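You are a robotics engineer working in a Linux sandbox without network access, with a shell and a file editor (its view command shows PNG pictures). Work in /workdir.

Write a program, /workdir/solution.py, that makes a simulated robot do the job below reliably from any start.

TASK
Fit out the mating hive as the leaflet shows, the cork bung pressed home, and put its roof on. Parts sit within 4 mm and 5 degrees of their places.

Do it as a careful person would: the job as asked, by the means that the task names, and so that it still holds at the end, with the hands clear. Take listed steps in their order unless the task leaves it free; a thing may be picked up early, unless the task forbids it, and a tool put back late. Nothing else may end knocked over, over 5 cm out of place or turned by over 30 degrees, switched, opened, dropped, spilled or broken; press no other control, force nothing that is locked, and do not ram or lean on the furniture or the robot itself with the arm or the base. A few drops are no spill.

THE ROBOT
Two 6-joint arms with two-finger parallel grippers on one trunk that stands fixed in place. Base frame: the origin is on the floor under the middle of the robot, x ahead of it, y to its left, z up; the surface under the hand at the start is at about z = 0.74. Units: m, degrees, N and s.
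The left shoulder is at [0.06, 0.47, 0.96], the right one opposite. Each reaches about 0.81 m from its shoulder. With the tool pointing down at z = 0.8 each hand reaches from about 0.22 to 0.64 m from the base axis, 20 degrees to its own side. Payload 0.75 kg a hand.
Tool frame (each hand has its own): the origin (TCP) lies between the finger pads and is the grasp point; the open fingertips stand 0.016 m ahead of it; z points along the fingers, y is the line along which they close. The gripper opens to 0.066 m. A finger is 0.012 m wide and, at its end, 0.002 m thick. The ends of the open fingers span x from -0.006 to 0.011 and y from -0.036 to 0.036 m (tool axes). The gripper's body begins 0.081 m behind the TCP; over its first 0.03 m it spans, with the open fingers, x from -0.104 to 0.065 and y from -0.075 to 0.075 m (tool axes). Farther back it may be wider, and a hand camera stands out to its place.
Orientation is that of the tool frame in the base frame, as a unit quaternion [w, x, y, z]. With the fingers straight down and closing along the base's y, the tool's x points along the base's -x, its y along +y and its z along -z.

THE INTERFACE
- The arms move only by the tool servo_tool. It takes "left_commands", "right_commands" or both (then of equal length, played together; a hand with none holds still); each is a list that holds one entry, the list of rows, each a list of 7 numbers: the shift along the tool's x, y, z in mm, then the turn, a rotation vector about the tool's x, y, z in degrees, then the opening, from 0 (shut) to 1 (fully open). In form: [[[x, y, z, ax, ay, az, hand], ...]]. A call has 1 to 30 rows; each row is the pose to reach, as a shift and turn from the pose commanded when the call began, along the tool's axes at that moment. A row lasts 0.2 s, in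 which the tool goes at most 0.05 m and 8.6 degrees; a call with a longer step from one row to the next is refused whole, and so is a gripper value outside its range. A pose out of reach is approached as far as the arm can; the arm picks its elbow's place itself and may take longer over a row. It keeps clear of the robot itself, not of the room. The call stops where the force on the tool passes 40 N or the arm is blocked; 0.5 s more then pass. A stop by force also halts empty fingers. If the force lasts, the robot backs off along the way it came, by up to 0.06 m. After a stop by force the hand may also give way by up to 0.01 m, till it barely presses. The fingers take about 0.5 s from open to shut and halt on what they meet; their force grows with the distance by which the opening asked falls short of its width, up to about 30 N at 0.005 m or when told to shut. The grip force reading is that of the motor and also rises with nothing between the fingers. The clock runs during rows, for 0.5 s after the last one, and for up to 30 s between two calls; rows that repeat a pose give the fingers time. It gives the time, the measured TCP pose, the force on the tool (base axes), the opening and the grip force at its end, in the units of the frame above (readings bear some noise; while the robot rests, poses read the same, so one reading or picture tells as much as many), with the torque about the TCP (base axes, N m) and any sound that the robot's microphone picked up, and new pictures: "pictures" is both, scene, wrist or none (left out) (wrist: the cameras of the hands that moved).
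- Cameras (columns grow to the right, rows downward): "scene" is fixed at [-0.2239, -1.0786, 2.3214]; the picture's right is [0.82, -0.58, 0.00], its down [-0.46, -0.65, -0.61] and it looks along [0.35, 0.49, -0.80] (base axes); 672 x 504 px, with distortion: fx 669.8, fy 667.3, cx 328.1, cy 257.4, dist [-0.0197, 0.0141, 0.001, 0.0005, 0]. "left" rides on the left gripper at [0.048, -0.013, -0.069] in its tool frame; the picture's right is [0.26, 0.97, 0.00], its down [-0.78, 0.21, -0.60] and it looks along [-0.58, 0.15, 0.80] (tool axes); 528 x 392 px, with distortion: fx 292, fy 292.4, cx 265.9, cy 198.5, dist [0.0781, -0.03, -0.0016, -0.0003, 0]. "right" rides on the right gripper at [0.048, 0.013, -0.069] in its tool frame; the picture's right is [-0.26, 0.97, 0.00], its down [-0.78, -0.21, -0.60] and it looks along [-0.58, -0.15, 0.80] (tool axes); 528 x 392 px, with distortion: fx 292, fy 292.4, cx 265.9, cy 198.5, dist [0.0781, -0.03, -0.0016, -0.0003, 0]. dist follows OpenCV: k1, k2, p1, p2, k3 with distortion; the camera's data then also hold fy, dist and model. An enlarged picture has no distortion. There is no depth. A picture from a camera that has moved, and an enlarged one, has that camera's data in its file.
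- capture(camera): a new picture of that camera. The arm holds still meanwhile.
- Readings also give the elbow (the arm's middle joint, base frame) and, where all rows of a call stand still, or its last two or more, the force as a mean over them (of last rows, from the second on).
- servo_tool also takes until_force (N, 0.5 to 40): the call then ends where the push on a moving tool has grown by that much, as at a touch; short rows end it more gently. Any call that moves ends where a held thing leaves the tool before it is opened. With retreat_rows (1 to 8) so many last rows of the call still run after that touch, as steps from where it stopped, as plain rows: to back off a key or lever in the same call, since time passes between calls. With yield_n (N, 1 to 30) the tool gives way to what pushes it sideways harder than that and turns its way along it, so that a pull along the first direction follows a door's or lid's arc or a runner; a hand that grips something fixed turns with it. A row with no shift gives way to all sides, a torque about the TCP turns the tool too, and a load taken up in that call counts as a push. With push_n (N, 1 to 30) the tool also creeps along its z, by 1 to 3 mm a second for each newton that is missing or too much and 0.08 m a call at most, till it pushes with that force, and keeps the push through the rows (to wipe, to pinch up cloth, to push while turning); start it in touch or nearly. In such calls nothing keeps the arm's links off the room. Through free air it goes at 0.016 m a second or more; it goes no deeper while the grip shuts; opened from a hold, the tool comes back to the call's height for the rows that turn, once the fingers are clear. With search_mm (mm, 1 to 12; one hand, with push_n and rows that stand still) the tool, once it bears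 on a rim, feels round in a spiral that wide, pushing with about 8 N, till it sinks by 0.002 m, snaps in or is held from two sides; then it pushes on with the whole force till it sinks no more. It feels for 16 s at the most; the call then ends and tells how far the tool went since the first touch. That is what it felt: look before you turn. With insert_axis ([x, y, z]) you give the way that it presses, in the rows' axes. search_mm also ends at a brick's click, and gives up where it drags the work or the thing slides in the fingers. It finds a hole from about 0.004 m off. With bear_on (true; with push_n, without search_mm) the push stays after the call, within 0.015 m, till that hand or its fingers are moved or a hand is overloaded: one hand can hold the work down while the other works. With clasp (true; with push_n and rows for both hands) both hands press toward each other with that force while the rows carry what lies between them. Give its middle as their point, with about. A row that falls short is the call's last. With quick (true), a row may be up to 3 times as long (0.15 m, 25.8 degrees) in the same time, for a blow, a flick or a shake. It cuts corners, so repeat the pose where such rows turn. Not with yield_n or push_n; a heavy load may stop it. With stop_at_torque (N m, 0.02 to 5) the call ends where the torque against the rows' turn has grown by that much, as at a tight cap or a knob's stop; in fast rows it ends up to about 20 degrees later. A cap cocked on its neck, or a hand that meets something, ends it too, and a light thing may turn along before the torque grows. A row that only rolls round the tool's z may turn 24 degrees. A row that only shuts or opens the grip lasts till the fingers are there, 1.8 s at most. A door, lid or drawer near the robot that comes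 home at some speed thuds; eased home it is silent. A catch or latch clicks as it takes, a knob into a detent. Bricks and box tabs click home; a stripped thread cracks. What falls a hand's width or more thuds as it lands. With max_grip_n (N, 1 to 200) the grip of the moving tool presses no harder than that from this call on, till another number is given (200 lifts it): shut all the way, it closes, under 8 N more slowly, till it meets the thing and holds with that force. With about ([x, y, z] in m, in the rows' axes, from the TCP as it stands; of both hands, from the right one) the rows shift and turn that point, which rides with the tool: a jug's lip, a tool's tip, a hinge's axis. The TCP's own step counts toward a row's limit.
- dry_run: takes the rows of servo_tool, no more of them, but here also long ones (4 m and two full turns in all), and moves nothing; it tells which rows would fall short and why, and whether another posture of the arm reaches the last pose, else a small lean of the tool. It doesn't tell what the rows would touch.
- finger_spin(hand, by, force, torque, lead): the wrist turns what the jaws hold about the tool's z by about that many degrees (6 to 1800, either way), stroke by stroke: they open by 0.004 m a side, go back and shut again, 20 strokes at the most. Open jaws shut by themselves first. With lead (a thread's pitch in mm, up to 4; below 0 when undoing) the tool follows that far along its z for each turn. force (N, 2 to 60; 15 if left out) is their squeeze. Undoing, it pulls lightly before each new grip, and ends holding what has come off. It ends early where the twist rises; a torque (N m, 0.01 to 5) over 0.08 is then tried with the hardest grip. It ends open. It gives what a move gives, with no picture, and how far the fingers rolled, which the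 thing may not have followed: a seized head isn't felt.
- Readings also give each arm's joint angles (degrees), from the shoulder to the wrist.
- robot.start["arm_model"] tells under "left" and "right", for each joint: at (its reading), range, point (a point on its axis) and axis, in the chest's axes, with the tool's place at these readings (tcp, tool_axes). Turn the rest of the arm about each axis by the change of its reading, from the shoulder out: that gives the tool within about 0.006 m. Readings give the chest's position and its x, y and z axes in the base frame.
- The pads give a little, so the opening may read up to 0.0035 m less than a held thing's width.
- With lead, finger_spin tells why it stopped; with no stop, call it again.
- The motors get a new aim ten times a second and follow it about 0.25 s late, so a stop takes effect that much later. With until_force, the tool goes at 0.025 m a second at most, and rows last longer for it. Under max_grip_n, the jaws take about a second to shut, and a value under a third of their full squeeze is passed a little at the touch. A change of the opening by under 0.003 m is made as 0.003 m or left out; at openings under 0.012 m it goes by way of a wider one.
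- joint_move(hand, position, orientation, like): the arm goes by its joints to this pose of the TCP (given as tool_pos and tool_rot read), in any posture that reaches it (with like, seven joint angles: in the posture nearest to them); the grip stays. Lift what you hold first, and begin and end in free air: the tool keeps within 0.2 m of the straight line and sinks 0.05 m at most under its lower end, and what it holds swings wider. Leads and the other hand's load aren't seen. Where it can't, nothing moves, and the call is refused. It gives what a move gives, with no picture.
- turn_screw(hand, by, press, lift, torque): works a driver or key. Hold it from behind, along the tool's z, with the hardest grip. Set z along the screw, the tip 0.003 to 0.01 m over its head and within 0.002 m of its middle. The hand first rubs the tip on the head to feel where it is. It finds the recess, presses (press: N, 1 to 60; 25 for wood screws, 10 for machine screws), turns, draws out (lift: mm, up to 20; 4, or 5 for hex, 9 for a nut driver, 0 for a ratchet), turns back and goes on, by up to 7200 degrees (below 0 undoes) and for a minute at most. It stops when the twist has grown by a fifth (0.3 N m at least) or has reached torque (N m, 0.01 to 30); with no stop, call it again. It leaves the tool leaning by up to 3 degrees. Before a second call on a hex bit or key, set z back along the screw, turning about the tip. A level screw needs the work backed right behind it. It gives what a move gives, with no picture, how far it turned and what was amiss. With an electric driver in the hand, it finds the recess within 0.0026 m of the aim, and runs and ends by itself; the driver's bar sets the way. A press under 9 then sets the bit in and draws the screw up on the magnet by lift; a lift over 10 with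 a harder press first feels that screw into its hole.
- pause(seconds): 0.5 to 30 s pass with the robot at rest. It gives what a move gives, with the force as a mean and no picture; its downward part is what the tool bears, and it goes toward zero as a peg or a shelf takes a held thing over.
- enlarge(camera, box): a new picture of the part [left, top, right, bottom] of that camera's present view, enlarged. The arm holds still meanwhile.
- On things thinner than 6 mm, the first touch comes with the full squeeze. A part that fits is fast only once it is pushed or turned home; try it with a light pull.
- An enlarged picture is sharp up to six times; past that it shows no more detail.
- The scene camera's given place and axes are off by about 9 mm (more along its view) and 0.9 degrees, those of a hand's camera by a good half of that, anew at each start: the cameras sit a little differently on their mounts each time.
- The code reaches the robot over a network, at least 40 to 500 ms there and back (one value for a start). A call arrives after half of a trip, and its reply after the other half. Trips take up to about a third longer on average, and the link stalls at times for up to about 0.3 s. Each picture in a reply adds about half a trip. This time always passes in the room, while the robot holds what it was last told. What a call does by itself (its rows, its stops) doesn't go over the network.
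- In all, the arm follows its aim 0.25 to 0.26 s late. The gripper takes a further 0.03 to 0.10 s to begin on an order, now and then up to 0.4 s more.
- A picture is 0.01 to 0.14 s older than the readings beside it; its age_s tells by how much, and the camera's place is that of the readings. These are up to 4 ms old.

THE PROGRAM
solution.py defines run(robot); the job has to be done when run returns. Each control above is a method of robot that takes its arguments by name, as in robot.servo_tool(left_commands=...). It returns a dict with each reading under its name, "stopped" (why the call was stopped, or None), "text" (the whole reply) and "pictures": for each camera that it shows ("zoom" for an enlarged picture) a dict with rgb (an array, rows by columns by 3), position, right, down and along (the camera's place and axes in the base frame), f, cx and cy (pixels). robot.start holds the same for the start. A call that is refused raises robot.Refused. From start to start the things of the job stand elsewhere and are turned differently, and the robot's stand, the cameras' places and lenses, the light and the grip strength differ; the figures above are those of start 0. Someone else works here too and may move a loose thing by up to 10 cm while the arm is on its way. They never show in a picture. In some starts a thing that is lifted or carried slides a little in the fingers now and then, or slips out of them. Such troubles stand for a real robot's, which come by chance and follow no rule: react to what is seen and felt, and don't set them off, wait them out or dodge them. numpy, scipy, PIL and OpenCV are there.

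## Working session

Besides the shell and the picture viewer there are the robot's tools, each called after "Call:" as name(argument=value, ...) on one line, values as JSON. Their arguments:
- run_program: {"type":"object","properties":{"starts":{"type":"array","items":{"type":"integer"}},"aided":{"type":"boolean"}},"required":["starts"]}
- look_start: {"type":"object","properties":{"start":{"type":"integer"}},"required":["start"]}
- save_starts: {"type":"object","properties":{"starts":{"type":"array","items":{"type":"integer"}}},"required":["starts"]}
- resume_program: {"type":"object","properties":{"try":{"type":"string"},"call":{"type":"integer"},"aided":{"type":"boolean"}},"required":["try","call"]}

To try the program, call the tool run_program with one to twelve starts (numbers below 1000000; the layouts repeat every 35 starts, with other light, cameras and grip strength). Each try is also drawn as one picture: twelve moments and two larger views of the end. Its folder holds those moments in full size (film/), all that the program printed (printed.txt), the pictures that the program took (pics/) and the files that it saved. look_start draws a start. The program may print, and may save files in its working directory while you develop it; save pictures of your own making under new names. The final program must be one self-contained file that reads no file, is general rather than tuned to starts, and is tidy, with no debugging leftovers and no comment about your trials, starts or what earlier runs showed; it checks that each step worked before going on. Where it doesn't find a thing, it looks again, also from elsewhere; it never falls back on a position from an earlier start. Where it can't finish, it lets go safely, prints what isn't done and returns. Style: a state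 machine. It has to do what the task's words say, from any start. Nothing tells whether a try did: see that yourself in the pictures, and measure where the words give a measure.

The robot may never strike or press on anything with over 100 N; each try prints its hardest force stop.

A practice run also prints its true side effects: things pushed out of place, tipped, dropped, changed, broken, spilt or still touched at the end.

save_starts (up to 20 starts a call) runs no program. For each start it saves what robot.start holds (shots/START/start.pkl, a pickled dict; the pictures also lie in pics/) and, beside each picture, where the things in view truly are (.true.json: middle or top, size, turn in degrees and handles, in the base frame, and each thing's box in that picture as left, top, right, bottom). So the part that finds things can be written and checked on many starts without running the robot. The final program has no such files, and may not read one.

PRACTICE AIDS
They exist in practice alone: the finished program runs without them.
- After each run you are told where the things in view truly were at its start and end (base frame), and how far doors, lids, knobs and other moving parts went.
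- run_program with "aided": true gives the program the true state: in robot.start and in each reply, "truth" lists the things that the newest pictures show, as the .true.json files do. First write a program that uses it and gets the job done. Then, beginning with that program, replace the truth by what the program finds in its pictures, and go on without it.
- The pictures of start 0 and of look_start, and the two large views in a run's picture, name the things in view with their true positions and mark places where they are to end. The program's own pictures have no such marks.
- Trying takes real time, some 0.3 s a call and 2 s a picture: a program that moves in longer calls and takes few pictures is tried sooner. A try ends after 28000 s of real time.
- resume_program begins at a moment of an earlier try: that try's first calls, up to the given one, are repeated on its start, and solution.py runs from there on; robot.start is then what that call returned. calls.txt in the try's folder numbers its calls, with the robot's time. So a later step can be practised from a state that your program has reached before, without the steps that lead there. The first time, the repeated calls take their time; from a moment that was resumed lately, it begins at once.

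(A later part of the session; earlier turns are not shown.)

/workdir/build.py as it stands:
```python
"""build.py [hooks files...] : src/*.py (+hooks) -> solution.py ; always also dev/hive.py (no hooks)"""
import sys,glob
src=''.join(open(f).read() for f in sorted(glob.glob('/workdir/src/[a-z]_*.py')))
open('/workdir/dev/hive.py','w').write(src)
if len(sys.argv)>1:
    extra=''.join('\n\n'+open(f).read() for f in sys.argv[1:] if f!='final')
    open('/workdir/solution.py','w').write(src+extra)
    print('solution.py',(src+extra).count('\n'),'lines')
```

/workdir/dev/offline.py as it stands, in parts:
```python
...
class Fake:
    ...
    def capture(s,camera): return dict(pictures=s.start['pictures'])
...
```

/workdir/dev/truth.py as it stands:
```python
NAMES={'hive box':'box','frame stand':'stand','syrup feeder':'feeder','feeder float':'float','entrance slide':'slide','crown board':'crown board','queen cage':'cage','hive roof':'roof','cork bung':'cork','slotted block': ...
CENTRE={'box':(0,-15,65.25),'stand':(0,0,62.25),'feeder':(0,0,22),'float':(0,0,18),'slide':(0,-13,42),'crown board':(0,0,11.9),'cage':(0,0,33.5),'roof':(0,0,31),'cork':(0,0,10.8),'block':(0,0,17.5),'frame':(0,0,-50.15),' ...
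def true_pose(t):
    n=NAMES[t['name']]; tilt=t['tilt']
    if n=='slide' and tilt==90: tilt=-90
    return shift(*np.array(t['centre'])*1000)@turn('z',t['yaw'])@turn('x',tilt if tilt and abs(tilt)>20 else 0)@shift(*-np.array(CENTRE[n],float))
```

View /workdir/pics/b.png

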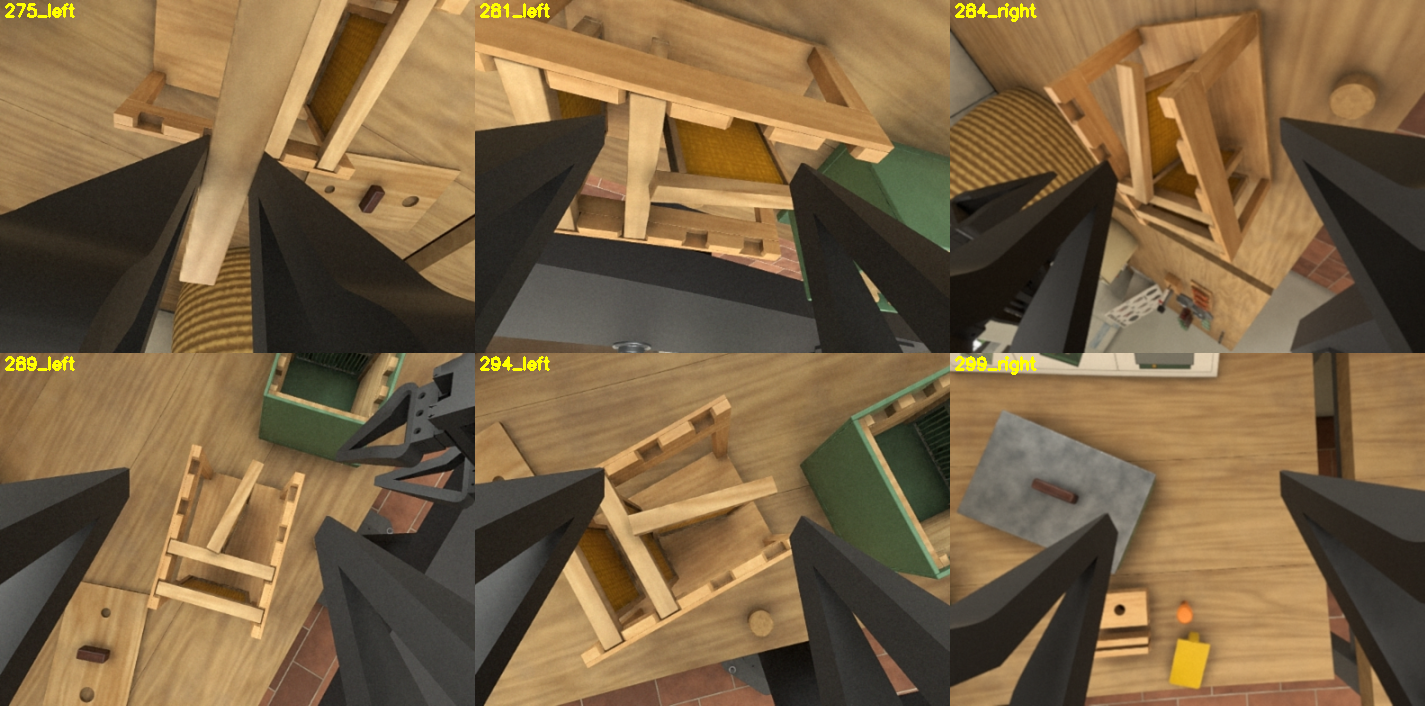

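```bash
cd /workdir && python3 build.py dev/truth.py dev/hooks.py
```

```text
solution.py 2250 lines
```

Call:
run_program(starts=[20,24], aided=true)

```text
start 20: the program ran to its end; ended at 1346 s after 633 calls; force stops 2, the hardest at 40 N; side effects: none; picture: runs/021_start20/film.png
truly, at the start (base frame, m): hive box middle [0.543, 0.0, 0.805], turned -1.0 degrees; comb frame middle [0.415, 0.293, 0.814], turned -96.0 degrees; comb frame middle [0.41, 0.243, 0.814], turned -96.0 degrees; comb frame middle [0.405, 0.194, 0.814], turned -96.0 degrees; queen excluder middle [0.4, 0.144, 0.809], turned -96.0 degrees; syrup feeder middle [0.439, -0.163, 0.762], turned 58.0 degrees; feeder float middle [0.352, -0.503, 0.758], turned 130.0 degrees; feeder float middle [0.301, -0.203, 0.758], turned 3.0 degrees; entrance slide middle [0.289, -0.328, 0.744], turned 169.0 degrees; crown board middle [0.511, 0.477, 0.752], turned 55.0 degrees; queen cage middle [0.537, -0.22, 0.773], turned -9.0 degrees; hive roof middle [0.563, -0.374, 0.771], turned -8.0 degrees; cork bung middle [0.38, 0.056, 0.751], turned 110.0 degrees; frame stand middle [0.408, 0.219, 0.802], turned -96.0 degrees; slotted block middle [0.361, -0.352, 0.757], turned -96.0 degrees
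truly, at the end (base frame, m): hive box middle [0.381, 0.001, 0.805], turned 0.0 degrees; comb frame middle [0.302, 0.017, 0.814], turned 0.0 degrees; comb frame middle [0.335, 0.016, 0.814], turned 0.0 degrees; comb frame middle [0.371, 0.015, 0.814], turned 180.0 degrees; queen excluder middle [0.405, 0.015, 0.809], turned 180.0 degrees; syrup feeder middle [0.45, 0.016, 0.84], turned 0.0 degrees; feeder float middle [0.451, 0.045, 0.84], turned 40.0 degrees; feeder float middle [0.45, -0.011, 0.84], turned -87.0 degrees; entrance slide middle [0.288, -0.329, 0.744], turned 176.0 degrees; crown board middle [0.511, 0.477, 0.752], turned 55.0 degrees; queen cage middle [0.537, -0.22, 0.773], turned -9.0 degrees; hive roof middle [0.563, -0.374, 0.771], turned -8.0 degrees; cork bung middle [0.426, -0.561, 0.751], turned 111.0 degrees; slotted block middle [0.368, -0.349, 0.757], turned -99.0 degrees
Not done: slide, crown board, cork, cage, roof (not found: stand).
fitted 7 troubles 4 calls 633 cpu 579

start 24: the program ran to its end; ended at 1327 s after 796 calls; force stops 0; side effects: none; picture: runs/021_start24/film.png
truly, at the start (base frame, m): hive box middle [0.397, -0.13, 0.805], turned -78.0 degrees; comb frame middle [0.39, 0.232, 0.814], turned -75.0 degrees; comb frame middle [0.403, 0.183, 0.814], turned -75.0 degrees; comb frame middle [0.416, 0.135, 0.814], turned -75.0 degrees; queen excluder middle [0.429, 0.087, 0.809], turned -75.0 degrees; syrup feeder middle [0.355, -0.301, 0.762], turned -89.0 degrees; feeder float middle [0.311, -0.394, 0.758], turned -119.0 degrees; feeder float middle [0.561, -0.152, 0.758], turned 173.0 degrees; entrance slide middle [0.288, -0.606, 0.744], turned 76.0 degrees; crown board middle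 [0.506, 0.42, 0.752], turned 109.0 degrees; queen cage middle [0.374, -0.602, 0.773], turned -164.0 degrees; hive roof middle [0.56, -0.427, 0.771], turned -115.0 degrees; cork bung middle [0.281, 0.089, 0.751], turned -105.0 degrees; frame stand middle [0.41, 0.159, 0.802], turned -75.0 degrees
truly, at the end (base frame, m): hive box middle [0.397, -0.127, 0.805], turned -78.0 degrees; comb frame middle [0.396, -0.047, 0.814], turned 102.0 degrees; syrup feeder middle [0.425, -0.191, 0.84], turned 102.0 degrees; feeder float middle [0.399, -0.197, 0.84], turned 124.0 degrees; entrance slide middle [0.32, -0.097, 0.796], turned -78.0 degrees; crown board middle [0.412, -0.124, 0.877], turned -79.0 degrees; hive roof middle [0.411, -0.125, 0.892], turned 101.0 degrees; slotted block middle [0.355, -0.505, 0.757], turned -90.0 degrees
The hive is fitted out and roofed.
fitted 12 troubles 0 calls 796 cpu 233
```

```bash
cd /workdir; cat ll.sh lg.sh; grep -n "PLAN slide" runs/021_start20/log.txt | head -1; grep -v "settle\|swing" runs/021_start20/log.txt | awk '/PLAN slide/{f=1} f' | cut -c1-190 | head -90; grep "PLAN frame\|in hand\|==" runs/021_start24/log.txt | sed -n 28,50p | cut -c1-150
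```

```text
#!/bin/bash
awk -v a=$2 -v b=$3 '$1>=a && $1<=b' runs/$1/log.txt | cut -c1-${W:-170}
#!/bin/bash
# lg.sh RUN [from to] : key events
grep -v "^ *[0-9]* *[0-9.]*   \(  settle\|  swing\|  jaws\|pic\)" runs/$1/log.txt | grep -v "STAGE None\|== reach\|== grasp\|== carry\|== release" | awk -v a=${2:-0} -v b=${3:-99999} '$1>=a && $1<=b' | uniq | cut -c1-${W:-170}
482: 461  875.2 PLAN slide 53.7 R4>block R24>box (9.5s)
 461  875.2 PLAN slide 53.7 R4>block R24>box (9.5s)
 461  875.2 PLAN slide 53.7 R4>block R24>box (9.1s)
 461  875.2 PLAN slide 83.8 R45>block R4>box (11.5s)
 461  875.2 PLAN slide 83.8 R45>block R4>box (10.4s)
 461  875.2 PLAN slide 83.8 R45>block R4>box (9.6s)
 461  875.2 PLAN slide 83.8 R45>block R4>box (11.4s)
 461  875.2 PLAN slide 83.8 R45>block R4>box (9.3s)
 461  875.2 PLAN slide 83.8 R45>block R4>box (11.4s)
 461  875.2 PLAN slide 53.7 R4>block R24>box (10.9s)
 461  875.2 PLAN slide 53.7 R4>block R24>box (11.0s)
 461  875.2 STAGE None (98.8s)
 461  875.2 PLAN slide 53.7 R4>block R24>box (10.3s)
 461  875.2 == reach slide 
 465  918.5   pic 125 right slide True 0.24/6 0.68/4 len 86 moved [-0.1 -3.9 -0.5  5.4  0.2 -1.1] vs truth [ 8.  19.1  2.1] tilt 71/63
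 465  918.5 PLAN slide 48.7 R35>block R4>box (3.2s)
 465  918.5 == reach slide 
 468  925.6   pic 126 right slide False 0.39/12 0.37/3 len 317 moved [0. 0. 0. 0. 0. 0.] vs truth [ 8.  19.1  2.1] tilt 71/63
 468  925.6 == recover slide Lost(slide)
 470  931.0 == seek slide 
 473  938.5   pic 127 right slide True 0.80/28 0.87/21 len 453 moved [ -2.7   7.2 -15.2   3.5   7.    0.9] vs truth [3.  9.5 8.1] tilt 71/61
 473  938.5 PLAN slide 37.4 R45>block R12>box (3.4s)
 473  938.5 PLAN slide 37.4 R45>block R12>box (3.5s)
 473  938.5 STAGE None (5.0s)
 473  938.5 PLAN slide 37.4 R45>block R12>box (3.4s)
 473  938.5 == reach slide 
 476  957.3   pic 128 right slide True 0.31/4 0.70/11 len 295 moved [ 0.9  1.9  1.7 10.6 -2.4 -2.4] vs truth [ 4.6 10.9  2.3] tilt 71/71
 476  957.3 PLAN slide 29.9 R71>(292,-158) R25>block R12>box (3.7s)
 476  957.3 == reach slide 
 480  969.3   pic 129 right slide True 0.87/5 0.87/1 len 172 moved [-0.8  0.  -1.5  0.1 -0.1 -0. ] vs truth [ 5.3 10.7  0.8] tilt 71/71
 480  969.3 == grasp slide 
 483  972.3   pic 130 right slide True 0.86/1 0.86/0 len 222 moved [-0.1 -0.2 -0.3 -0.1 -0.  -0.1] vs truth [ 5.4 10.8  0.6] tilt 71/71
 485  976.1 STOPPED servo_tool stopped in row 6 (right hand): the force on the tool passed its limit at 40 N (the readings are from after the stop); the commanded pose is now the measured on
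 485  976.1 == recover slide Stopped('stopped in row 6 (right hand): the force on the tool passed its limit at 40 N (the readings are from after the stop); the commanded pose is n
 486  978.6 PLAN slide 38.5 R71>(308,-142) R45>block R12>box (3.2s)
 486  978.6 PLAN slide 38.5 R71>(308,-142) R45>block R12>box (3.3s)
 486  978.6 STAGE None (4.6s)
 486  978.6 PLAN slide 38.5 R71>(308,-142) R45>block R12>box (3.4s)
 486  978.6 == reach slide 
 489  992.4   pic 131 right slide True 0.87/14 0.87/0 len 174 moved [-1.6  0.6 -0.7 -0.  -0.  -0.2] vs truth [ 4.1 11.6  0.2] tilt 71/71
 489  992.4 == grasp slide 
 492  995.5   pic 132 right slide True 0.87/2 0.87/0 len 204 moved [-0.4 -0.  -0.2 -0.1  0.  -0.1] vs truth [ 4.2 11.7  0.1] tilt 71/71
 496 1001.8 STOPPED servo_tool stopped in row 4 (right hand): the force on the tool passed its limit at 40 N (the readings are from after the stop); the commanded pose is now the measured on
 496 1001.8 == recover slide Stopped('stopped in row 4 (right hand): the force on the tool passed its limit at 40 N (the readings are from after the stop); the commanded pose is n
 497 1004.2 PLAN slide 81.5 R71>(286,-200) R35>block R12>box (9.5s)
 497 1004.2 PLAN slide 81.5 R71>(286,-200) R35>block R12>box (9.5s)
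 497 1004.2 PLAN slide 102.5 R70>(351,57) L70>air R35>box (11.3s)
 497 1004.2 PLAN slide 81.1 R71>(391,-462) R25>block R12>box (10.2s)
 497 1004.2 PLAN slide 82.5 R71>(312,-241) R35>block R12>box (8.7s)
 497 1004.2 PLAN slide 81.1 R71>(391,-462) R25>block R12>box (11.7s)
 497 1004.2 PLAN slide 82.4 R71>(312,-241) R35>block R12>box (10.4s)
 497 1004.2 PLAN slide 80.1 R71>(367,18) L70>air R35>box (12.6s)
 497 1004.2 PLAN slide 81.5 R71>(308,-102) R35>block R12>box (9.8s)
 497 1004.2 PLAN slide 80.4 R71>(310,-83) L45>air R35>box (11.9s)
 497 1004.2 STAGE None (100.6s)
 497 1004.2 PLAN slide 81.5 R71>(286,-200) R35>block R12>box (9.6s)
 497 1004.2 == reach slide 
 500 1036.7   pic 133 right slide True 0.42/4 0.88/1 len 225 moved [-2.7 -0.7 -1.  -0.6 -0.3 -0.8] vs truth [ 5.1 11.5 -0.4] tilt 71/71
 500 1036.7 == grasp slide 
 503 1039.8   pic 134 right slide True 0.87/1 0.87/0 len 208 moved [ 0.  -0.4 -0.1  0.1 -0.  -0.1] vs truth [ 5.2 11.5 -0.8] tilt 71/71
 507 1046.1     jaws right 0 -> 43.3 force 26.7 
 508 1047.3     jaws right 59 -> 59.3 force 0.0 
 508 1047.3 == recover slide Lost(slide)
 509 1049.7 == seek slide 
 513 1060.5   pic 135 left slide True 0.52/7 0.47/4 len 492 moved [  0.  -13.9  -2.4   1.    2.1   1.2] vs truth [ 8.5 19.9  8.6] tilt 71/59
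 513 1060.5 == start_over slide 
 515 1070.9 == survey slide 
 519 1078.9 calibrate right True ['0.77/3', '0.77/4', '0.79/4'] [ 1.6  4.2 -0.9 -0.3 -0.1  0.3] 
 521 1078.9   pic 137 right try cork 0.75 0.70 [ 415.1 -576.2  748.5]
 521 1078.9 FOUND cork [ 419.9 -566.9  740. ] vs truth [-6.1 -5.9 -0.2] tilt 0/0
 521 1078.9 look_down [ 520 -620  440    0    0] missing [box, roof, stand, crown board, block, slide, cage] (10.1s)
 524 1095.9 calibrate left True ['0.82/8', '0.82/8', '0.82/10'] [-5.8  2.5  2.1 -0.1 -0.1 -0.6] 
 526 1095.9   pic 139 left try crown board 0.99 0.83 [506.  457.7 746.4]
 526 1095.9 FOUND crown board [508.6 480.5 740. ] vs truth [-2.4  3.5 -0.1] tilt 0/0
 527 1095.9 look_down [520 400 440   0   0] missing [box, roof, stand, block, slide, cage] (7.8s)
 530 1108.0   pic 140 left crown board True 0.68/0 0.68/0 len 840 moved [-1.8  1.5 -1.  -0.   0.  -0. ] vs truth [-3.3  3.7 -0.1] tilt 0/0
 531 1108.0   pic 141 left try box 0.99 0.73 [380.3   3.2 807.2]
 531 1108.0 FOUND box [380.7  18.6 740. ] vs truth [-0.3  2.6  0.3] tilt 0/0
 531 1108.0 look_down [520 130 440   0   0] missing [roof, stand, block, slide, cage] (13.3s)
 535 1125.3   pic 143 right try roof 1.11 0.84 [ 564.  -377.6  765.6]
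 535 1125.3 FOUND roof [ 566.  -361.7  740. ] vs truth [ 2.9 12.3 -0. ] tilt 0/0
 536 1125.3   pic 145 right try block 0.83 0.80 [ 370.2 -338.5  759.7]
 536 1125.3 FOUND block [ 371.6 -343.3  740.1] vs truth [3.6 5.6 0.6] tilt 0/0
 537 1125.3   pic 147 right try slide 0.64 0.47 [ 285.1 -327.8  749.6]
 538 1125.3   pic 149 right try cage 0.94 0.82 [ 541.6 -209.9  771.7]
 538 1125.3 FOUND cage [ 539.4 -212.9  740. ] vs truth [2.3 6.9 0.5] tilt 0/0
 538 1125.3 look_down [ 520 -370  440    0    0] missing [stand, slide] (9.7s)
 541 1139.6   pic 150 right box True 0.67/5 0.66/4 len 2212 moved [-1.1 -1.   3.3  0.5  0.   0.6] vs truth [0.3 2.1 0.3] tilt 0/0
 541 1139.6   pic 150 right block True 0.69/2 0.69/0 len 1021 moved [ 1.4  1.1  0.7 -0.  -0.1 -0.1] vs truth [4.5 3.9 0.5] tilt 0/0
 541 1139.6   pic 150 right roof True 0.78/7 0.78/6 len 1105 moved [ 0.1  0.8 -1.9 -0.3 -0.1  0. ] vs truth [ 6.3  5.9 -0.1] tilt 0/1
 541 1139.6 look_down [ 520 -120  440    0    0] missing [stand, slide] (5.3s)
 233  364.6 == reach frame 
 236  380.2 == grasp frame 
 250  398.6   in hand [-0.2  0.1 -0.4 -0.1  0.2  0.1] 
 250  398.6 == carry frame 
 253  408.7 == insert frame 
 304  465.0 == release frame 
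 311  471.8 PLAN frame 2.9 R45>box 
 311  471.8 == reach frame 
 315  485.7 == grasp frame 
 325  499.2   in hand [ 0.3 -0.1 -0.7 -0.1  0.6  0.2] 
 325  499.2 == carry frame 
 327  508.4 == insert frame 
 357  544.3 == release frame 
 364  551.9 PLAN frame 8.9 L0>stand R45>box (4.0s)
 364  551.9 PLAN frame 8.9 L0>stand R45>box (3.9s)
 364  551.9 == reach frame 
 367  568.6 == grasp frame 
 377  582.8   in hand [ 0.   0.1  0.2 -0.1 -0.3  0. ] 
 377  582.8 == carry frame 
 380  598.6 == insert frame 
 402  624.6 == release frame 
 409  631.8 PLAN frame 2.9 R45>box 
 409  631.8 == reach frame 
```

```bash
cd /workdir && cat src/f_cell.py
```

```text
# ------------------------------------------------------------------------------------------- cell

ROOM, SLACK = 4.5, 2.0      # between a finger and a thing before it is taken, and once it is let go
GRAZE = 2.5                 # by which the balls round a hand may cut into a body before the hand itself does
OVERHEAD = BENCH + 145      # over all the job's things, wherever they may have been pushed to


class Stuck(Exception):
    """No way was found to do something."""


class Cell:
    """The arms and things on the bench, and free ways between them."""

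    def __init__(self, robot):
        self.robot, self.belief, kinds = robot, Belief(), catalogue()
        self.arms = left, right = [Arm(robot, self.belief, side) for side in ('left', 'right')]
        left.other, right.other = right, left
        self.things = [Thing(self.belief, name, kinds[name]) for name in ['box', 'stand', 'block'] + [step[0] for step in STEPS]]
        self.box, self.stand, self.block, *self.parts = self.things
        for thing, x in zip([thing for thing in self.parts if thing.name in ('excluder', 'frame')], STAND_SLOTS):
            thing.rest(Site(self.stand, shift(x, 0, BAR_TOP), STAND_GATES), 0.8)
        self.fitted, self.backs, self.room, self.corner = [], [570.0, 700.0], [], None
        self.bound_room()

    def bound_room(self):
        """Whatever else stands on the bench stands behind the job's things, so keep in front of them."""
        for thing in self.things:
            if thing.site:
                side = int(thing.pose[1, 3] < 250)
                self.backs[side] = max(self.backs[side], apply(thing.pose, thing.shape.corners)[:, 0].max() + 20)
        solids = [cuboid(200, 1200, -1200, 1200, 600, BENCH), cuboid(-200, 140, -300, 300, 600, 1000)]
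        for x, (y0, y1, top) in zip(self.backs, ((260, 1200, 970), (-1200, 260, 1120))):
            solids.append(prism([(x, BENCH), (x + 0.3 * (top - BENCH), top), (1200, top), (1200, BENCH)], 1, y0, y1))
        self.room = [(Shape([(solid, 'room')], gap=2000), EYE4) for solid in solids]

    def bound_bench(self):
        """The bench is sure to reach as far to the front and to the right as the things on it do."""
        self.corner = np.vstack([apply(T, shape.corners)[:, :2] for shape, T in self.bodies()] + [(400, -620)]).min(0)

    def come_to_rest(self):
        """An arm creeps on a little after a move, so wait and read it again."""
        if any(arm.creeping for arm in self.arms):
            reply = self.robot.pause(seconds=0.5)
            for arm in self.arms:
                arm.read(reply)
                arm.creeping = False

    def task(self):
        """The part that is to be fitted next, and its site."""
        name, base, local = STEPS[len(self.fitted)]
        things = [thing for thing in self.parts if thing.name == name and thing not in self.fitted]
        site = Site(next(thing for thing in self.things if thing.name == base), local, things[0].kind.gates)
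        return min(things, key=lambda thing: apart(thing.pose, site.pose)[0]), site

    def on_bench(self):
        """The things that are known to stand on the bench itself."""
        return [thing for thing in self.things if thing.site and not thing.site.base]

    def bodies(self, *but):
        return [(thing.shape, thing.pose) for thing in self.things if thing.known and thing not in but]

    def obstacles(self, arm):
        return self.room + self.bodies(arm.held) + arm.other.bodies()

    @staticmethod
    def gaps(arm, q, bodies, opening=None):
        """The clearance of an arm and of what it holds at each set of readings."""
        return clearance(*arm.laden_balls(q, opening), bodies, 40.0)

    def widest_opening(self, arm, T, width, most=OPEN):
        """How far the jaws may be open at T and just over it, for a grip of this width."""
        q, bodies = arm.solve(shift(z=[0, 8, 16, 28]) @ T), self.obstacles(arm)
        openings = np.minimum(width + 2 * np.array([OPEN, 14, 10, 7, ROOM]), min(most, OPEN))
        return max(openings, key=lambda opening: min(self.gaps(arm, q, bodies, opening).min(), 9))

    def route(self, arm, goal, opening, rooms=(22, 9)):
        """Waypoints of a way to these readings with one of these rooms all round, or None."""
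        bodies = self.obstacles(arm)
        first, last = self.gaps(arm, np.array([arm.q, goal]), bodies, opening)
        if last < -GRAZE - 1:
            return None

        def free(path, room):
            fine = subdivided(np.vstack([arm.q, path]), 12, 4)
            gain = room / 11 * np.arange(len(fine))
            needed = np.minimum(room, np.minimum(first + gain, last + gain[::-1]) - 2)
            return (self.gaps(arm, fine, bodies, opening) >= needed).all()

        def lifted(q):
            T = arm.frames(q)[2]
            inward = (arm.shoulder - T)[:2, 3] / norm((arm.shoulder - T)[:2, 3])
            steps = [(0, 0), (50, 0), (40, 60), (110, 0), (110, 90), (180, 60), (200, 160), (40, 180)]
            tries = arm.solve(np.array([shift(*(back * inward), up) @ T for up, back in steps]))
            return [via for k, via in enumerate(tries) if k == 0 or np.isfinite(strain(via))]

        def price(path):
            centres, radii = arm.laden_balls(path[:2], opening)
            low = np.maximum(0, OVERHEAD - (centres[..., 2] - radii).min(1)).sum()
            return row_shares(np.vstack([arm.q, path]), 30, 8).sum() + low * min(far / 1000, 0.2)

        far = norm((arm.frames(goal)[2] - arm.tool.pose)[:2, 3])
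        paths = sorted((np.array([a, b, goal]) for a in lifted(arm.q) for b in lifted(goal)), key=price)
        random = np.random.default_rng(0)
        paths += [np.insert(path, 1, (path[0] + path[1]) / 2 + random.normal(0, (25, 15, 15, 20, 20, 40)), 0) for path in paths]
        return next((path for room in rooms for path in paths if np.isfinite(strain(path[1:-2])).all() and free(path, room)), None)

    def travel(self, arm, T, opening=OPEN):
        """Take the tool to T, with the jaws open if they are empty. The other arm makes way if need be."""
        goal, jaws = arm.solve(T), None if arm.held else opening
        path = self.route(arm, goal, jaws, (22,))
        if path is None or not arm.other.held and self.gaps(arm, goal, arm.other.bodies(), jaws) < 39:
            if not arm.other.held:
                self.park(arm.other)
            path = self.route(arm, goal, jaws)
        if path is None:
            raise Stuck(f'no free way for the {arm.side} arm')
        arm.swing(path, jaws)

    def stand_aside(self, arm, point):
        """Swing an arm with what it holds away from a point, so that the other hand's camera gets a free view."""
        heading, back, up = grid(np.array([10, -15, -40]) * arm.sign, (0, 80, 160), (20, 80))
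        tools = arm.shoulder @ turn('z', heading) @ shift(-back, 0, up) @ turn('z', -arm.q[0]) @ inv(arm.shoulder) @ arm.tool.pose
        q, far = arm.solve(tools), norm(tools[:, :2, 3] - point[:2], axis=1)
        self.travel(arm, tools[(strain(q) - self.gaps(arm, q, self.obstacles(arm)) / 2 - far / 40).argmin()])

    def park(self, arm):
        goal = arm.solve(shift(240, 560 * arm.sign, 1080) @ turn('y', -15) @ DOWN)
        path = self.route(arm, goal, OPEN)
        if path is None:
            raise Stuck(f'the {arm.side} arm cannot withdraw')
        if norm(arm.q - goal) > 5:
            arm.swing(path, None if arm.held else OPEN)


class Eyes:
    """The cameras. A look enlarges a thing and corrects the belief by what the picture shows."""
    GOOD, FAINT = 0.42, {'cork': 0.08}      # the score of a match that counts, and an allowance for wood on wood

    def __init__(self, cell):
        self.cell, pictures = cell, cell.robot.start['pictures']
        self.lenses = {arm.side: View.of(pictures[arm.side]) for arm in cell.arms}
        self.cameras = {arm.side: arm.camera for arm in cell.arms}

    def screens(self, name, *but):
        """All that may hide something from a camera, in that camera's frame."""
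        bodies = self.cell.bodies(*but) + [body for arm in self.cell.arms for body in arm.bodies(fingers_only=arm.side == name)]
        back = inv(self.cameras[name].pose)
        return [(shape, back @ T) for shape, T in bodies]

    def shoot(self, name, points=None, margin=0.0):
        """A new picture; an enlarged one if these points, in the camera's frame, fill less than the whole."""
        self.cell.come_to_rest()
        lens, width = self.lenses[name], np.inf
        if points is not None:
            uv, scale = lens.pixels(points), lens.focal / np.median(points[:, 2])
            span = ((np.ptp(uv, axis=0) + 2 * margin * scale) / lens.size).max()
            width = max(span, 1 / 6, scale / 3.5)
        if width > 0.85:
            picture = self.cell.robot.capture(camera=name)['pictures'][name]
        else:
            half = width * lens.size / 2
            centre = np.clip((uv.min(0) + uv.max(0)) / 2, half, lens.size - half)
            box = np.r_[centre - half, centre + half].round().astype(int).tolist()
            picture = self.cell.robot.enlarge(camera=name, box=box)['pictures']['zoom']
        return View.of(picture)

    def accept(self, name, node, shape, match, noise=0.0):
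        """Correct the belief by a match. Errors of the model itself count as noise, most of all along the view."""
        middle = apply(match.pose, shape.middle)[0]
        ray = match.pose[:3, :3].T @ middle / norm(middle)
        noise = noise + spread_in(shift(*shape.middle), 0.15, 0.1 + 6 / shape.radius)
        noise[:3, :3] += np.outer(ray, ray) * (0.12 * norm(middle) / shape.radius) ** 2
        self.cell.belief.correct(node, self.cameras[name], match, noise)

    def calibrate(self, arm):
        """Find how a hand's camera sits, from its open fingers."""
        shape = Shape([solid for side in (-1, 1) for solid in finger_solids(side, arm.opening / 2)], gap=1)
        view, doubt = self.shoot(arm.side), arm.tool.doubt(arm.camera)
        silhouette = View(np.maximum(view.rgb, 55), view.focal, view.centre)
        matches = [silhouette.match(shape, shift(z=depth) @ inv(arm.camera.local), doubt, []) for depth in (-8, 0, 8)]
        match = max(filter(None, matches), key=lambda match: match.score, default=None)
        if match and match.score > 0.62:
            self.accept(arm.side, arm.tool, shape, match)
            arm.calibrated = True

    def follow(self, name, view, thing):
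        """Match a thing in a picture: True if it is found, False if it is missing, None if too little of it is in view."""
        camera, screens = self.cameras[name], self.screens(name, thing)
        M, doubt = thing.seen_from(camera)[0], thing.doubt(camera) + spread(0.3, 0.2)
        if thing.shape.lengths[view.samples(thing.shape, M, screens)].sum() < 40 + thing.shape.radius:
            return None
        slip, thing.sightline = thing.play(5), camera.pose[:3, :3] @ M[:3, 3] / norm(M[:3, 3])
        good = self.GOOD - self.FAINT.get(thing.name, 0) + np.interp(thing.vagueness(camera), (4, 12), (0, 0.08))
        near, far = (view.match(thing.shape, M, covariance, screens) for covariance in (doubt, doubt + slip))
        if near and (near.score < good or surprise(M, near.pose, doubt) > 30):
            near = None
        if far and far.score > max(self.GOOD + 0.08, near.score - 0.03 if near else 0):
            if not near or far.evidence > near.evidence + min(0.15, 0.06 + surprise(M, far.pose, doubt) / 1500):
                thing.loosen(slip)
                near = far
        thing.missed = not near
        if near:
            own = thing.holder and thing.holder.side == name    # a hand's own camera sees a slip only end on
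            self.accept(name, thing, thing.shape, near, thing.play(1) if own else 0.0)
        return bool(near)

    def look(self, name, thing, *others):
        """Enlarge the thing, and follow it and the others in that picture. The result is as that of follow."""
        M = thing.seen_from(self.cameras[name])[0]
        index = self.lenses[name].samples(thing.shape, M, self.screens(name, thing))
        if thing.shape.lengths[index].sum() < 40 + thing.shape.radius:
            return None
        others = [other for other in others if other and other.known]
        margin = 3 * thing.vagueness(self.cameras[name]) + (35 if others else 12)
        view = self.shoot(name, apply(M, thing.shape.points[index]), margin)
        for other in others:
            self.follow(name, view, other)
        return self.follow(name, view, thing)

    def overlook(self, arm, point, distance, heading=0):
        """Bring an arm's camera high over a point, to look down on it as steeply as the arm allows."""
        ahead = np.degrees(np.arctan2(*(point - arm.shoulder[:3, 3])[1::-1])) + heading
        swerve, pitch, scale, roll = grid((-40, -20, 0, 20, 40), (84, 76, 68, 60, 50, 40), (0.85, 1, 1.2), (-30, 0, 30))
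        aimed = shift(*point) @ turn('z', ahead + swerve - 90) @ turn('x', -90 - pitch) @ shift(z=-distance * scale)
        tools = aimed @ turn('z', roll + 15 * arm.sign) @ turn('x', -4) @ inv(arm.camera.local)
        q = arm.solve(tools)
        cost = strain(q) + (90 - pitch) / 12 + np.abs(swerve) / 60 + np.abs(roll) / 60 + 4 * np.abs(scale - 1)
        cost[(tools[:, 2, 3] < BENCH + 170) | (self.cell.gaps(arm, q, self.cell.room, OPEN) < 30)] = np.inf
        if np.isinf(cost.min()):
            raise Stuck(f'the {arm.side} arm cannot look there')
        self.cell.travel(arm, tools[cost.argmin()])

    def inspect(self, thing):
        """Bring a free hand's camera to a good view of a thing, and tell whether the thing is seen there."""
        views = [(*self.vantage(arm, thing, [thing.pose]), arm) for arm in self.cell.arms if not arm.held]
        for _, T, arm in sorted(views, key=lambda view: view[0]):
            if T is not None:
                self.cell.travel(arm, T)
                seen = self.look(arm.side, thing, *thing.bases[::-1])
                if seen is not None:
                    return seen
        return False

    def vantage(self, arm, thing, poses, later=()):
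        """The cost and the tool pose of the best view for an arm's camera on a thing at these poses.

        The bodies in later stand about then. A slip in the fingers shows best along their line of closing,
        and a thing at rest is best seen from another side than last time."""
        target = np.mean([apply(T, thing.shape.middle)[0] for T in poses], 0)
        heading, pitch, distance, roll = grid(np.arange(0, 360, 15), (22, 35, 50, 65), (210, 290, 380, 480, 600), (-40, 0, 40, 180))
        aimed = shift(*target) @ turn('z', heading - 90) @ turn('x', -90 - pitch) @ shift(z=-distance)
        cameras = aimed @ turn('z', roll + 180) @ turn('x', -8)
        tools = cameras @ inv(arm.camera.local)
        q = arm.solve(tools)
        cost = strain(q) + distance / 250 + 3 * np.maximum(0, 2.3 * thing.shape.radius / distance - 1) + np.abs(q - arm.q).sum(1) / 400
        weight, direction = (-4, thing.holder.tool.pose[:3, 1]) if thing.holder else (3, thing.sightline)
        cost += weight * (aimed[:, :3, 2] @ direction) ** 2
        cost[tools[:, 2, 3] < BENCH + 130] = np.inf
        keep = np.argsort(cost)[:min(350, np.isfinite(cost).sum())]
        screens = self.cell.bodies(thing) + arm.other.bodies() + list(later)
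        if len(keep):
            keep = keep[self.cell.gaps(arm, q[keep], self.cell.obstacles(arm) + list(later), OPEN) > 30]
        if not len(keep):
            return np.inf, None
        probes = thing.shape.probes[::1 + len(thing.shape.probes) // 50]
        eyes = np.repeat(cameras[keep, :3, 3], len(probes), 0)
        for T in poses:
            seen = ~hidden(np.tile(apply(T, probes), (len(keep), 1)), eyes, screens + [(thing.shape, T)])
            cost[keep] -= 2 / len(poses) * np.log(seen.reshape(len(keep), -1).mean(1) + 0.02)
        best = keep[cost[keep].argmin()]
        return cost[best], tools[best]
```

```bash
cd /workdir && sed -n 195,236p runs/020_start24/calls.txt | tr '\n' ';'; echo; cat runs/020_start24/pics/275_left.json | head -30 | tr -d '\n '; echo; cat src/h_find.py
```

```text
195 326.6 s servo_tool;196 327.8 s servo_tool;197 328.8 s pause;198 328.9 s capture;199 329.6 s capture;200 331.4 s servo_tool;201 332.6 s servo_tool;202 334.2 s servo_tool;203 335.2 s pause;204 335.3 s capture;205 336.1 s capture;206 339.0 s servo_tool;207 341.3 s servo_tool;208 342.5 s servo_tool;209 343.7 s servo_tool;210 344.8 s pause;211 344.9 s enlarge;212 345.7 s capture;213 348.2 s servo_tool;214 349.3 s pause;215 349.4 s enlarge;216 350.5 s capture;217 352.8 s servo_tool;218 354.6 s servo_tool;219 356.4 s servo_tool;220 358.0 s servo_tool;221 359.4 s servo_tool;222 360.4 s pause;223 360.5 s enlarge;224 361.2 s enlarge;225 377.1 s servo_tool;226 378.2 s pause;227 378.3 s capture;228 380.5 s servo_tool;229 381.6 s pause;230 381.6 s capture;231 383.8 s servo_tool;232 385.0 s servo_tool;233 386.1 s servo_tool;234 387.7 s servo_tool;235 390.7 s servo_tool;236 391.8 s pause;
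{"position":[0.3765,0.1106,1.0608],"right":[-0.5032,0.8641,-0.0099],"down":[0.6866,0.4067,0.6026],"along":[0.5247,0.2965,-0.798],"f":292.0,"cx":265.9,"cy":198.5,"fy":292.4,"dist":[0.0781,-0.03,-0.0016,-0.0003,0],"model":"radial","age_s":0.054}


# ---------------------------------------------------------------------------------------- finding

class Chart:
    """A picture redrawn as seen from straight above, for any height over the bench."""
    RIM = 45

    def __init__(self, view, camera, screens, area, step):
        self.view, self.step, self.levels, self.wood = view, step, {}, view.wood()
        self.x, self.y = np.meshgrid(*(np.arange(low - self.RIM * step, high + self.RIM * step, step) for low, high in area))
        self.back, free = inv(camera), np.ones(view.rgb.shape[:2], np.uint8)
        for shape, M in screens:
            for corners, _ in shape.solids:
                points = apply(M, corners)
                if points[:, 2].max() > 20:
                    cv2.fillConvexPoly(free, cv2.convexHull(np.clip(view.pixels(points), -9000, 9000).astype(np.int32)), 0)
        self.free = cv2.erode(free, np.ones((5, 5), np.uint8), borderValue=0).astype(np.float32)
        self.rgb = cv2.GaussianBlur(view.rgb.astype(np.float32), (0, 0), 0.35 * step * view.focal / (camera[2, 3] - BENCH))

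    def moved(self, camera):
        """What takes a pose in the chart to where it is, now that the camera is believed to be here."""
        return camera @ self.back

    def layer(self, height, key):
        """For one height: where the view is free, the edginess in a direction (0 to 7), or the likeness to a paint."""
        if height not in self.levels:
            uv = self.view.pixels(apply(self.back, np.dstack([self.x, self.y, np.full(self.x.shape, BENCH + height)])))
            flat, free = View(View.read(self.rgb, uv)), View.read(self.free, uv)
            flat.faint = 0.02
            self.levels[height] = {'free': free, 'tint': flat.tones - self.wood, **{k: free * b for k, b in enumerate(flat.bins())}}
        level = self.levels[height]
        if key not in level:
            level[key] = level['free'] * likeness(level['tint'], key)
        return level[key]

    def mean(self, points, keys):
        """The mean of these layers at the points, for every shift of the points over the chart."""
        rows, columns = np.array(self.x.shape) - 2 * self.RIM
        total, free = np.zeros((2, rows, columns), np.float32)
        heights = np.round((points[:, 2] - BENCH) / (4 * self.step)) * 4 * self.step
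        for (u, v), height, key in zip(np.round(points[:, :2] / self.step).astype(int) + self.RIM, heights, keys):
            total += self.layer(height, key)[v:v + rows, u:u + columns]
            free += self.layer(height, 'free')[v:v + rows, u:u + columns]
        return total / np.maximum(free, 0.7 * len(points))

    def candidates(self, shape, rest, span):
        """The merits and poses of the likeliest places of a shape that lies on the bench at a heading within the span."""
        T = on_bench(shape, rest, 0, 0, 0)
        eyes = apply(inv(T), [(0, 0, 9000), (3000, 0, 9000), (-3000, 0, 9000), (0, 3000, 9000), (0, -3000, 9000)])
        index = shape.showing(eyes[0])
        outside = (shape.points + shape.n1 + shape.n2)[index]
        covered = np.any([shape.hides(outside, eye) for eye in eyes[1:]], 0)
        index = index[~covered & (np.abs(shape.tangents[index] @ T[2, :3]) < 0.75)]
        run, spots = np.cumsum(shape.lengths[index]), shape.spots()
        index = index[np.searchsorted(run, np.linspace(0, run[-1], 60, endpoint=False))]
        headings, merits = np.arange(0, span, np.degrees(3 * self.step / shape.radius)), []
        for heading in headings:
            T = on_bench(shape, rest, 0, 0, heading)
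            tangents = shape.tangents[index] @ T[:3, :3].T
            directions = np.round(np.arctan2(tangents[:, 0], -tangents[:, 1]) * 8 / np.pi).astype(int) % 8
            merits.append(self.mean(apply(T, shape.points[index]), directions)
                          + 0.3 * sum(self.mean(apply(T, points), [paint] * len(points)) for paint, points in spots.items()))
        best, facing = np.max(merits, 0), np.argmax(merits, 0)
        x, y = (a[self.RIM:-self.RIM, self.RIM:-self.RIM] for a in (self.x, self.y))
        return [(best.flat[k], on_bench(shape, rest, x.flat[k], y.flat[k], headings[facing.flat[k]])) for k in peaks(best, 6)]


class Finder:
    """Finds things whose places are not known, in pictures from above."""
    BENCH_AREA = (240, 800), (-850, 680)
    STATIONS = (-620, 400, 130, -370, -120)
    ROUNDS = ((520, 440, 0, 0), (400, 340, 25, 0.02), (620, 380, -25, 0.04),   # x, distance, heading, lenience
              (460, 400, -30, 0.04), (660, 340, 25, 0.06), (340, 360, -10, 0.06))
    SURE = {'box': 0.53, 'stand': 0.53, 'roof': 0.64, 'crown board': 0.58, 'block': 0.56, 'slide': 0.54, 'cork': 0.46}

    def __init__(self, cell, eyes):
        self.cell, self.eyes = cell, eyes

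    def missing(self):
        """The things that are not known and stand in nothing else, the largest first."""
        return sorted((thing for thing in self.cell.things if not (thing.site or thing.holder)), key=lambda thing: -thing.shape.radius)

    def wanted(self):
        """The missing things that the job cannot do without."""
        return [thing for thing in self.missing() if thing is not self.cell.block]

    def assembly(self, thing):
        """The shape of a thing together with what rests in it."""
        inside = [part for part in self.cell.things if part.parent is thing]
        solids = [(apply(part.local, corners), paint) for part in inside for corners, paint in part.shape.solids]
        return Shape(thing.shape.solids + solids, thing.shape.marks, 4) if inside else thing.shape

    def try_at(self, name, view, shape, T, size):
        """The match of a shape near a pose, if it is well in view and of the right colour; and first its merit."""
        M, screens = inv(self.eyes.cameras[name].pose) @ T, self.eyes.screens(name)
        covariance = spread_in(inv(T) @ shift(*apply(T, shape.middle)[0]), size * np.array([1, 1, 1.5]), size * np.array([0.8, 0.8, 1]))
        match = view.match(shape, M, covariance, screens)
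        if match:
            share = len(view.samples(shape, match.pose, screens)) / len(shape.showing(inv(match.pose)[:3, 3]))
            spots = {paint: apply(match.pose, points) for paint, points in shape.spots().items()}
            spots = {paint: points[~hidden(points, np.zeros(3), screens)] for paint, points in spots.items()}
            colours = [view.painted(points, paint) if len(points) else 0 for paint, points in spots.items()]
            if share > (0.55 if shape.radius > 60 else 0.75) and max(colours) > 0.1:
                return match.score + 0.2 * sum(colours), match
        return 0, None

    def spot(self, name, chart, thing, lenience):
        """Search a chart for a thing, and enlarge the best candidate. Tell whether the thing is there."""
        shape, camera, needed = self.assembly(thing), self.eyes.cameras[name], self.SURE.get(thing.name, 0.5) - lenience
        candidates = []
        for rest in thing.kind.rests + thing.kind.falls:
            folds = len(thing.kind.symmetry) if abs(rest[2, 2]) > 0.99 else 1
            candidates += chart.candidates(shape, rest, 360 / folds if folds < 3 else 1)
        tries = [chart.moved(camera.pose) @ T for merit, T in sorted(candidates, key=lambda c: -c[0]) if merit > 0.33]
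        tries = [T for T in tries if clearance(apply(T, shape.middle), 0.0, self.cell.bodies()) > 3][:4]
        if thing.shape.radius > 70 and len(thing.kind.symmetry) == 1:
            tries += [T @ turn('z', 180) for T in tries[:2]]
        _, match = max((self.try_at(name, chart.view, shape, T, chart.step + 1) for T in tries), key=lambda t: t[0], default=(0, None))
        if match and match.score > needed - 0.08:
            view = self.eyes.shoot(name, apply(match.pose, shape.corners), 15)
            tries = [(camera.pose @ match.pose, 1.5)] + [(T, 3) for T in lookalikes(thing, camera.pose @ match.pose)]
            _, match = max((self.try_at(name, view, shape, *each) for each in tries), key=lambda t: t[0])
            if match and match.score > needed:
                thing.rest(Site(None, settled(thing, camera.pose @ match.pose), ()), 60)
                self.eyes.accept(name, thing, shape, match)
                if thing is self.cell.stand:
                    self.sort_bars(name, view)
                return True
        return False

    def scan(self, name, x, y, reach, lenience):
        """Take a picture; follow the big things in it or give them up, and search this part of it for the missing ones."""
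        view, camera, charts, absent = self.eyes.shoot(name), self.eyes.cameras[name], {}, set()
        for thing in self.cell.on_bench():
            if thing.shape.radius > 60 and thing.vagueness(camera) < 15:
                in_view = view.shows(apply(thing.seen_from(camera)[0], thing.shape.probes)).mean() > 0.55
                if in_view and self.eyes.follow(name, view, thing) is False:
                    thing.forget()
        area = [np.clip((middle - reach, middle + reach), *limits) for middle, limits in zip((x, y), self.BENCH_AREA)]
        for thing in self.missing():
            step = 4.0 if thing.shape.radius > 100 else 1.8
            if step not in charts:
                charts[step] = Chart(view, camera.pose, self.eyes.screens(name), area, step)
            if thing.name not in absent and not self.spot(name, charts[step], thing, lenience):
                absent.add(thing.name)
        self.cell.bound_room()

    def look_down(self, x, y, distance, heading, lenience):
        arm = self.cell.arms[int(y < 0)]
        arm = arm.other if arm.held else arm
        self.eyes.overlook(arm, np.array([x, y, BENCH]), distance, heading)
        if not arm.calibrated:
            self.eyes.calibrate(arm)
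        self.scan(arm.side, x, y, 0.7 * distance, lenience)

    def search(self, near=None):
        """Look for the missing things, first near this point, then all over the bench and from other sides."""
        views = [(x, y, *rest) for x, *rest in self.ROUNDS for y in self.STATIONS]
        nearby = [] if near is None else [(*near[:2], *rest) for _, *rest in self.ROUNDS[:2]]
        for k, view in enumerate(nearby + views):
            if self.wanted() or self.missing() and k < (len(nearby) or len(views) / 2):
                with suppress(Stuck):
                    self.look_down(*view)

    def sort_bars(self, name, view):
        """Tell the excluder from the frames beside it in the stand by its red bar."""
        hanging = [thing for thing in self.cell.parts if thing.parent is self.cell.stand]
        if len(hanging) == len(STAND_SLOTS):
            back, bar = inv(self.eyes.cameras[name].pose), np.c_[np.zeros(9), np.arange(-40, 41, 10), np.zeros(9)]
            sites = sorted((thing.site for thing in hanging), key=lambda site: -view.painted(apply(back @ site.pose, bar), 'red'))
            for thing, site in zip(hanging, sites):
                thing.rest(site, 0.8)

    def survey(self):
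        """Find everything. The stand, with the excluder and the frames in it, gets a second look from straight above."""
        stand = self.cell.stand
        self.search()
        if stand.known:
            stand.forget()
            self.search(stand.pose[:3, 3])

    def agreed(self):
        """Whether the cameras of both hands see the box where it is believed to be."""
        box = self.cell.box
        for arm in self.cell.arms if box.known else ():
            with suppress(Stuck):
                self.eyes.overlook(arm, apply(box.pose, box.shape.middle)[0], 400)
                if self.eyes.look(arm.side, box) is False:
                    return False
        return True


def lookalikes(thing, T):
    """The other ways in which a flat thing may lie at the same spot: on its other face, or end for end."""
    if len(thing.kind.rests) == 1 or len(thing.kind.symmetry) > 1:
        return []
    (x, y, _), heading = apply(T, thing.shape.middle)[0], np.degrees(np.arctan2(T[1, 0], T[0, 0]))
    poses = [on_bench(thing.shape, rest, x, y, heading + flip) for rest in thing.kind.rests + thing.kind.falls for flip in (0, 180)]
    return [other for other in poses if apart(other, T)[1] > 12]


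def settled(thing, T):
    """The pose nearest to T in which the thing lies on the bench."""
    up = min((rest[2, :3] for rest in thing.kind.rests + thing.kind.falls), key=lambda up: norm(up - T[2, :3]))
    if abs(up[2]) < 0.99:
        up = T[2, :3]
    axis = np.cross(T[:3, :3] @ up, UP)
    rotation = pose(rotation=Rotation.from_rotvec(axis).as_matrix() @ T[:3, :3])
    return on_bench(thing.shape, rotation, *apply(T, thing.shape.middle)[0, :2], 0)
```

```bash
cd /workdir && cat src/d_belief.py | sed -n 60,142p; sed -n 60,104p src/e_arm.py
```

```text
        if other is None:
            return self.pose, self.jacobian()
        M = inv(other.pose) @ self.pose
        return M, self.jacobian() - adjoint(inv(M)) @ other.jacobian()

    def doubt(self, other):
        J = self.seen_from(other)[1]
        return J @ self.belief.covariance @ J.T

    def vagueness(self, other):
        return np.sqrt(np.trace(self.doubt(other)[:3, :3]))

    def loosen(self, covariance, keep=1.0):
        P = self.belief.covariance
        P[self.slot] *= keep
        P[:, self.slot] *= keep
        P[self.slot, self.slot] += covariance


def spread_in(frame, length, angle):
    """Like spread, with the deviations along and about the axes of a frame other than the twist's own."""
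    return adjoint(frame) @ spread(length, angle) @ adjoint(frame).T


class Site(namedtuple('Site', 'base local gates')):
    """A place for a thing, in another thing or else in the base frame.

    The gates are the heights over it at which the thing, on its way down, enters something narrow."""

    @property
    def pose(self):
        return self.base.pose @ self.local if self.base else self.local

    @property
    def bases(self):
        return [self.base] + self.base.bases if self.base else []

    @property
    def rise(self):
        return max(self.gates, default=20) + 12


class Thing(Node):
    def __init__(self, belief, name, kind):
        super().__init__(belief, None, EYE4, np.zeros((6, 6)))
        self.name, self.kind, self.shape = name, kind, kind.shape
        self.site = self.holder = None
        self.missed = False         # by the latest picture that should have shown it
        self.sightline = np.zeros(3)    # along which that picture was taken

    @property
    def known(self):
        return bool(self.holder or self.site and (not self.site.base or self.site.base.known))

    @property
    def bases(self):
        """What the thing rests in, what that rests in, and so on."""
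        return self.site.bases if self.site else []

    @property
    def whereabouts(self):
        return self.site._replace(local=self.local) if self.site else Site(None, self.pose, ())

    def play(self, size):
        """Covariance of a slip in the fingers, or of a push where the thing rests, of about this size."""
        if self.holder:
            return spread_in(inv(self.local) @ PINCH, size * np.array([1, 0.2, 1]), size * np.array([0.4, 1.5, 0.4]))
        lift = min(size, 5) * (0.6 if self.site.base or self.pose[2, 2] < 0.99 else 0.05)
        return spread_in(pose(rotation=self.pose[:3, :3].T), (size, size, lift), (lift, lift, size))

    def rest(self, site, size):
        self.site, self.holder, self.missed = site, None, False
        self.parent, self.local = site.base, site.local
        self.loosen(self.play(size), keep=0)

    def forget(self):
        self.local = self.pose
        self.site = self.holder = self.parent = None

    def hold(self, arm, grip):
        self.site, self.holder = None, arm
        self.parent, self.local = arm.tool, inv(grip.tool)
        self.loosen(self.play(1.5), keep=0)
def finger_solids(side, half_opening, fat=0.0):
    def section(z):
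        x0, x1, y0, y1 = finger_section(z)
        return cuboid(x0 - fat, x1 + fat, side * (half_opening + y0 - fat), side * (half_opening + y1 + fat), z, z + fat)
    return [(np.vstack([section(16), section(-36)]), 'black'),
            (np.vstack([section(z) for z in (-36, -44, -53, -82)]), 'plain')]


@lru_cache(maxsize=None)
def finger_balls(opening):
    """Points all over both fingers."""
    points = []
    for z in (16, 13, 10, 7, 3, -1, -6, -11, -17, -23, -29, -36, -44, -53, -65):
        x0, x1, y0, y1 = finger_section(z)
        points += [(x, side * (opening / 2 + y), z) for x in np.linspace(x0, x1, 3 if z > -15 else 4) for y in (y0, y1) for side in (-1, 1)]
    return np.array(points)


class Joints(Node):
    """The pose that the motors' readings give, corrected for each joint's offset and its give under weight."""

    def __init__(self, belief, parent, readings):
        self.parent, self.readings = parent, readings
        root = np.diag([0.3, 0.45, 0.3, 1.9, 1.4, 1.9, 0, 0.15, 0.15, 0.25, 0.2, 0.1])
        root[0, 3] = -0.5           # the waist's offset partly makes up for the forearm's
        belief.enrol(self, root @ root.T)

    def reset(self):
        self.errors = np.zeros(12)
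        self.loosen(self.prior, keep=0)
        self.nudge(0)

    def error(self, q):
        return self.errors[:6] + self.errors[6:] * weight_on_joints(joint_frames(q))

    def nudge(self, step):
        self.errors += step
        self.local = joint_frames(self.readings + self.error(self.readings))[-1]

    def sensitivity(self):
        frames = joint_frames(self.readings + self.error(self.readings))
        J = np.radians([adjoint(inv(frames[-1]) @ frame)[:, 3 + axis] for frame, axis in zip(frames, (2, 1, 1, 2, 1, 2))]).T
        return np.c_[J, J * weight_on_joints(frames)]
```

```bash
cd /workdir && cat > solution.py <<'E'
def run(robot):
    print(robot.start['text'][:900])
    print(robot.start.get('stopped'))
    r = robot.capture(camera='scene')
    print([(t['name'], t['centre'], t['yaw'], t['tilt']) for t in r['truth'] if 'frame' in t['name']])
    robot.capture(camera='left')
E
```

```text
(no output)
```

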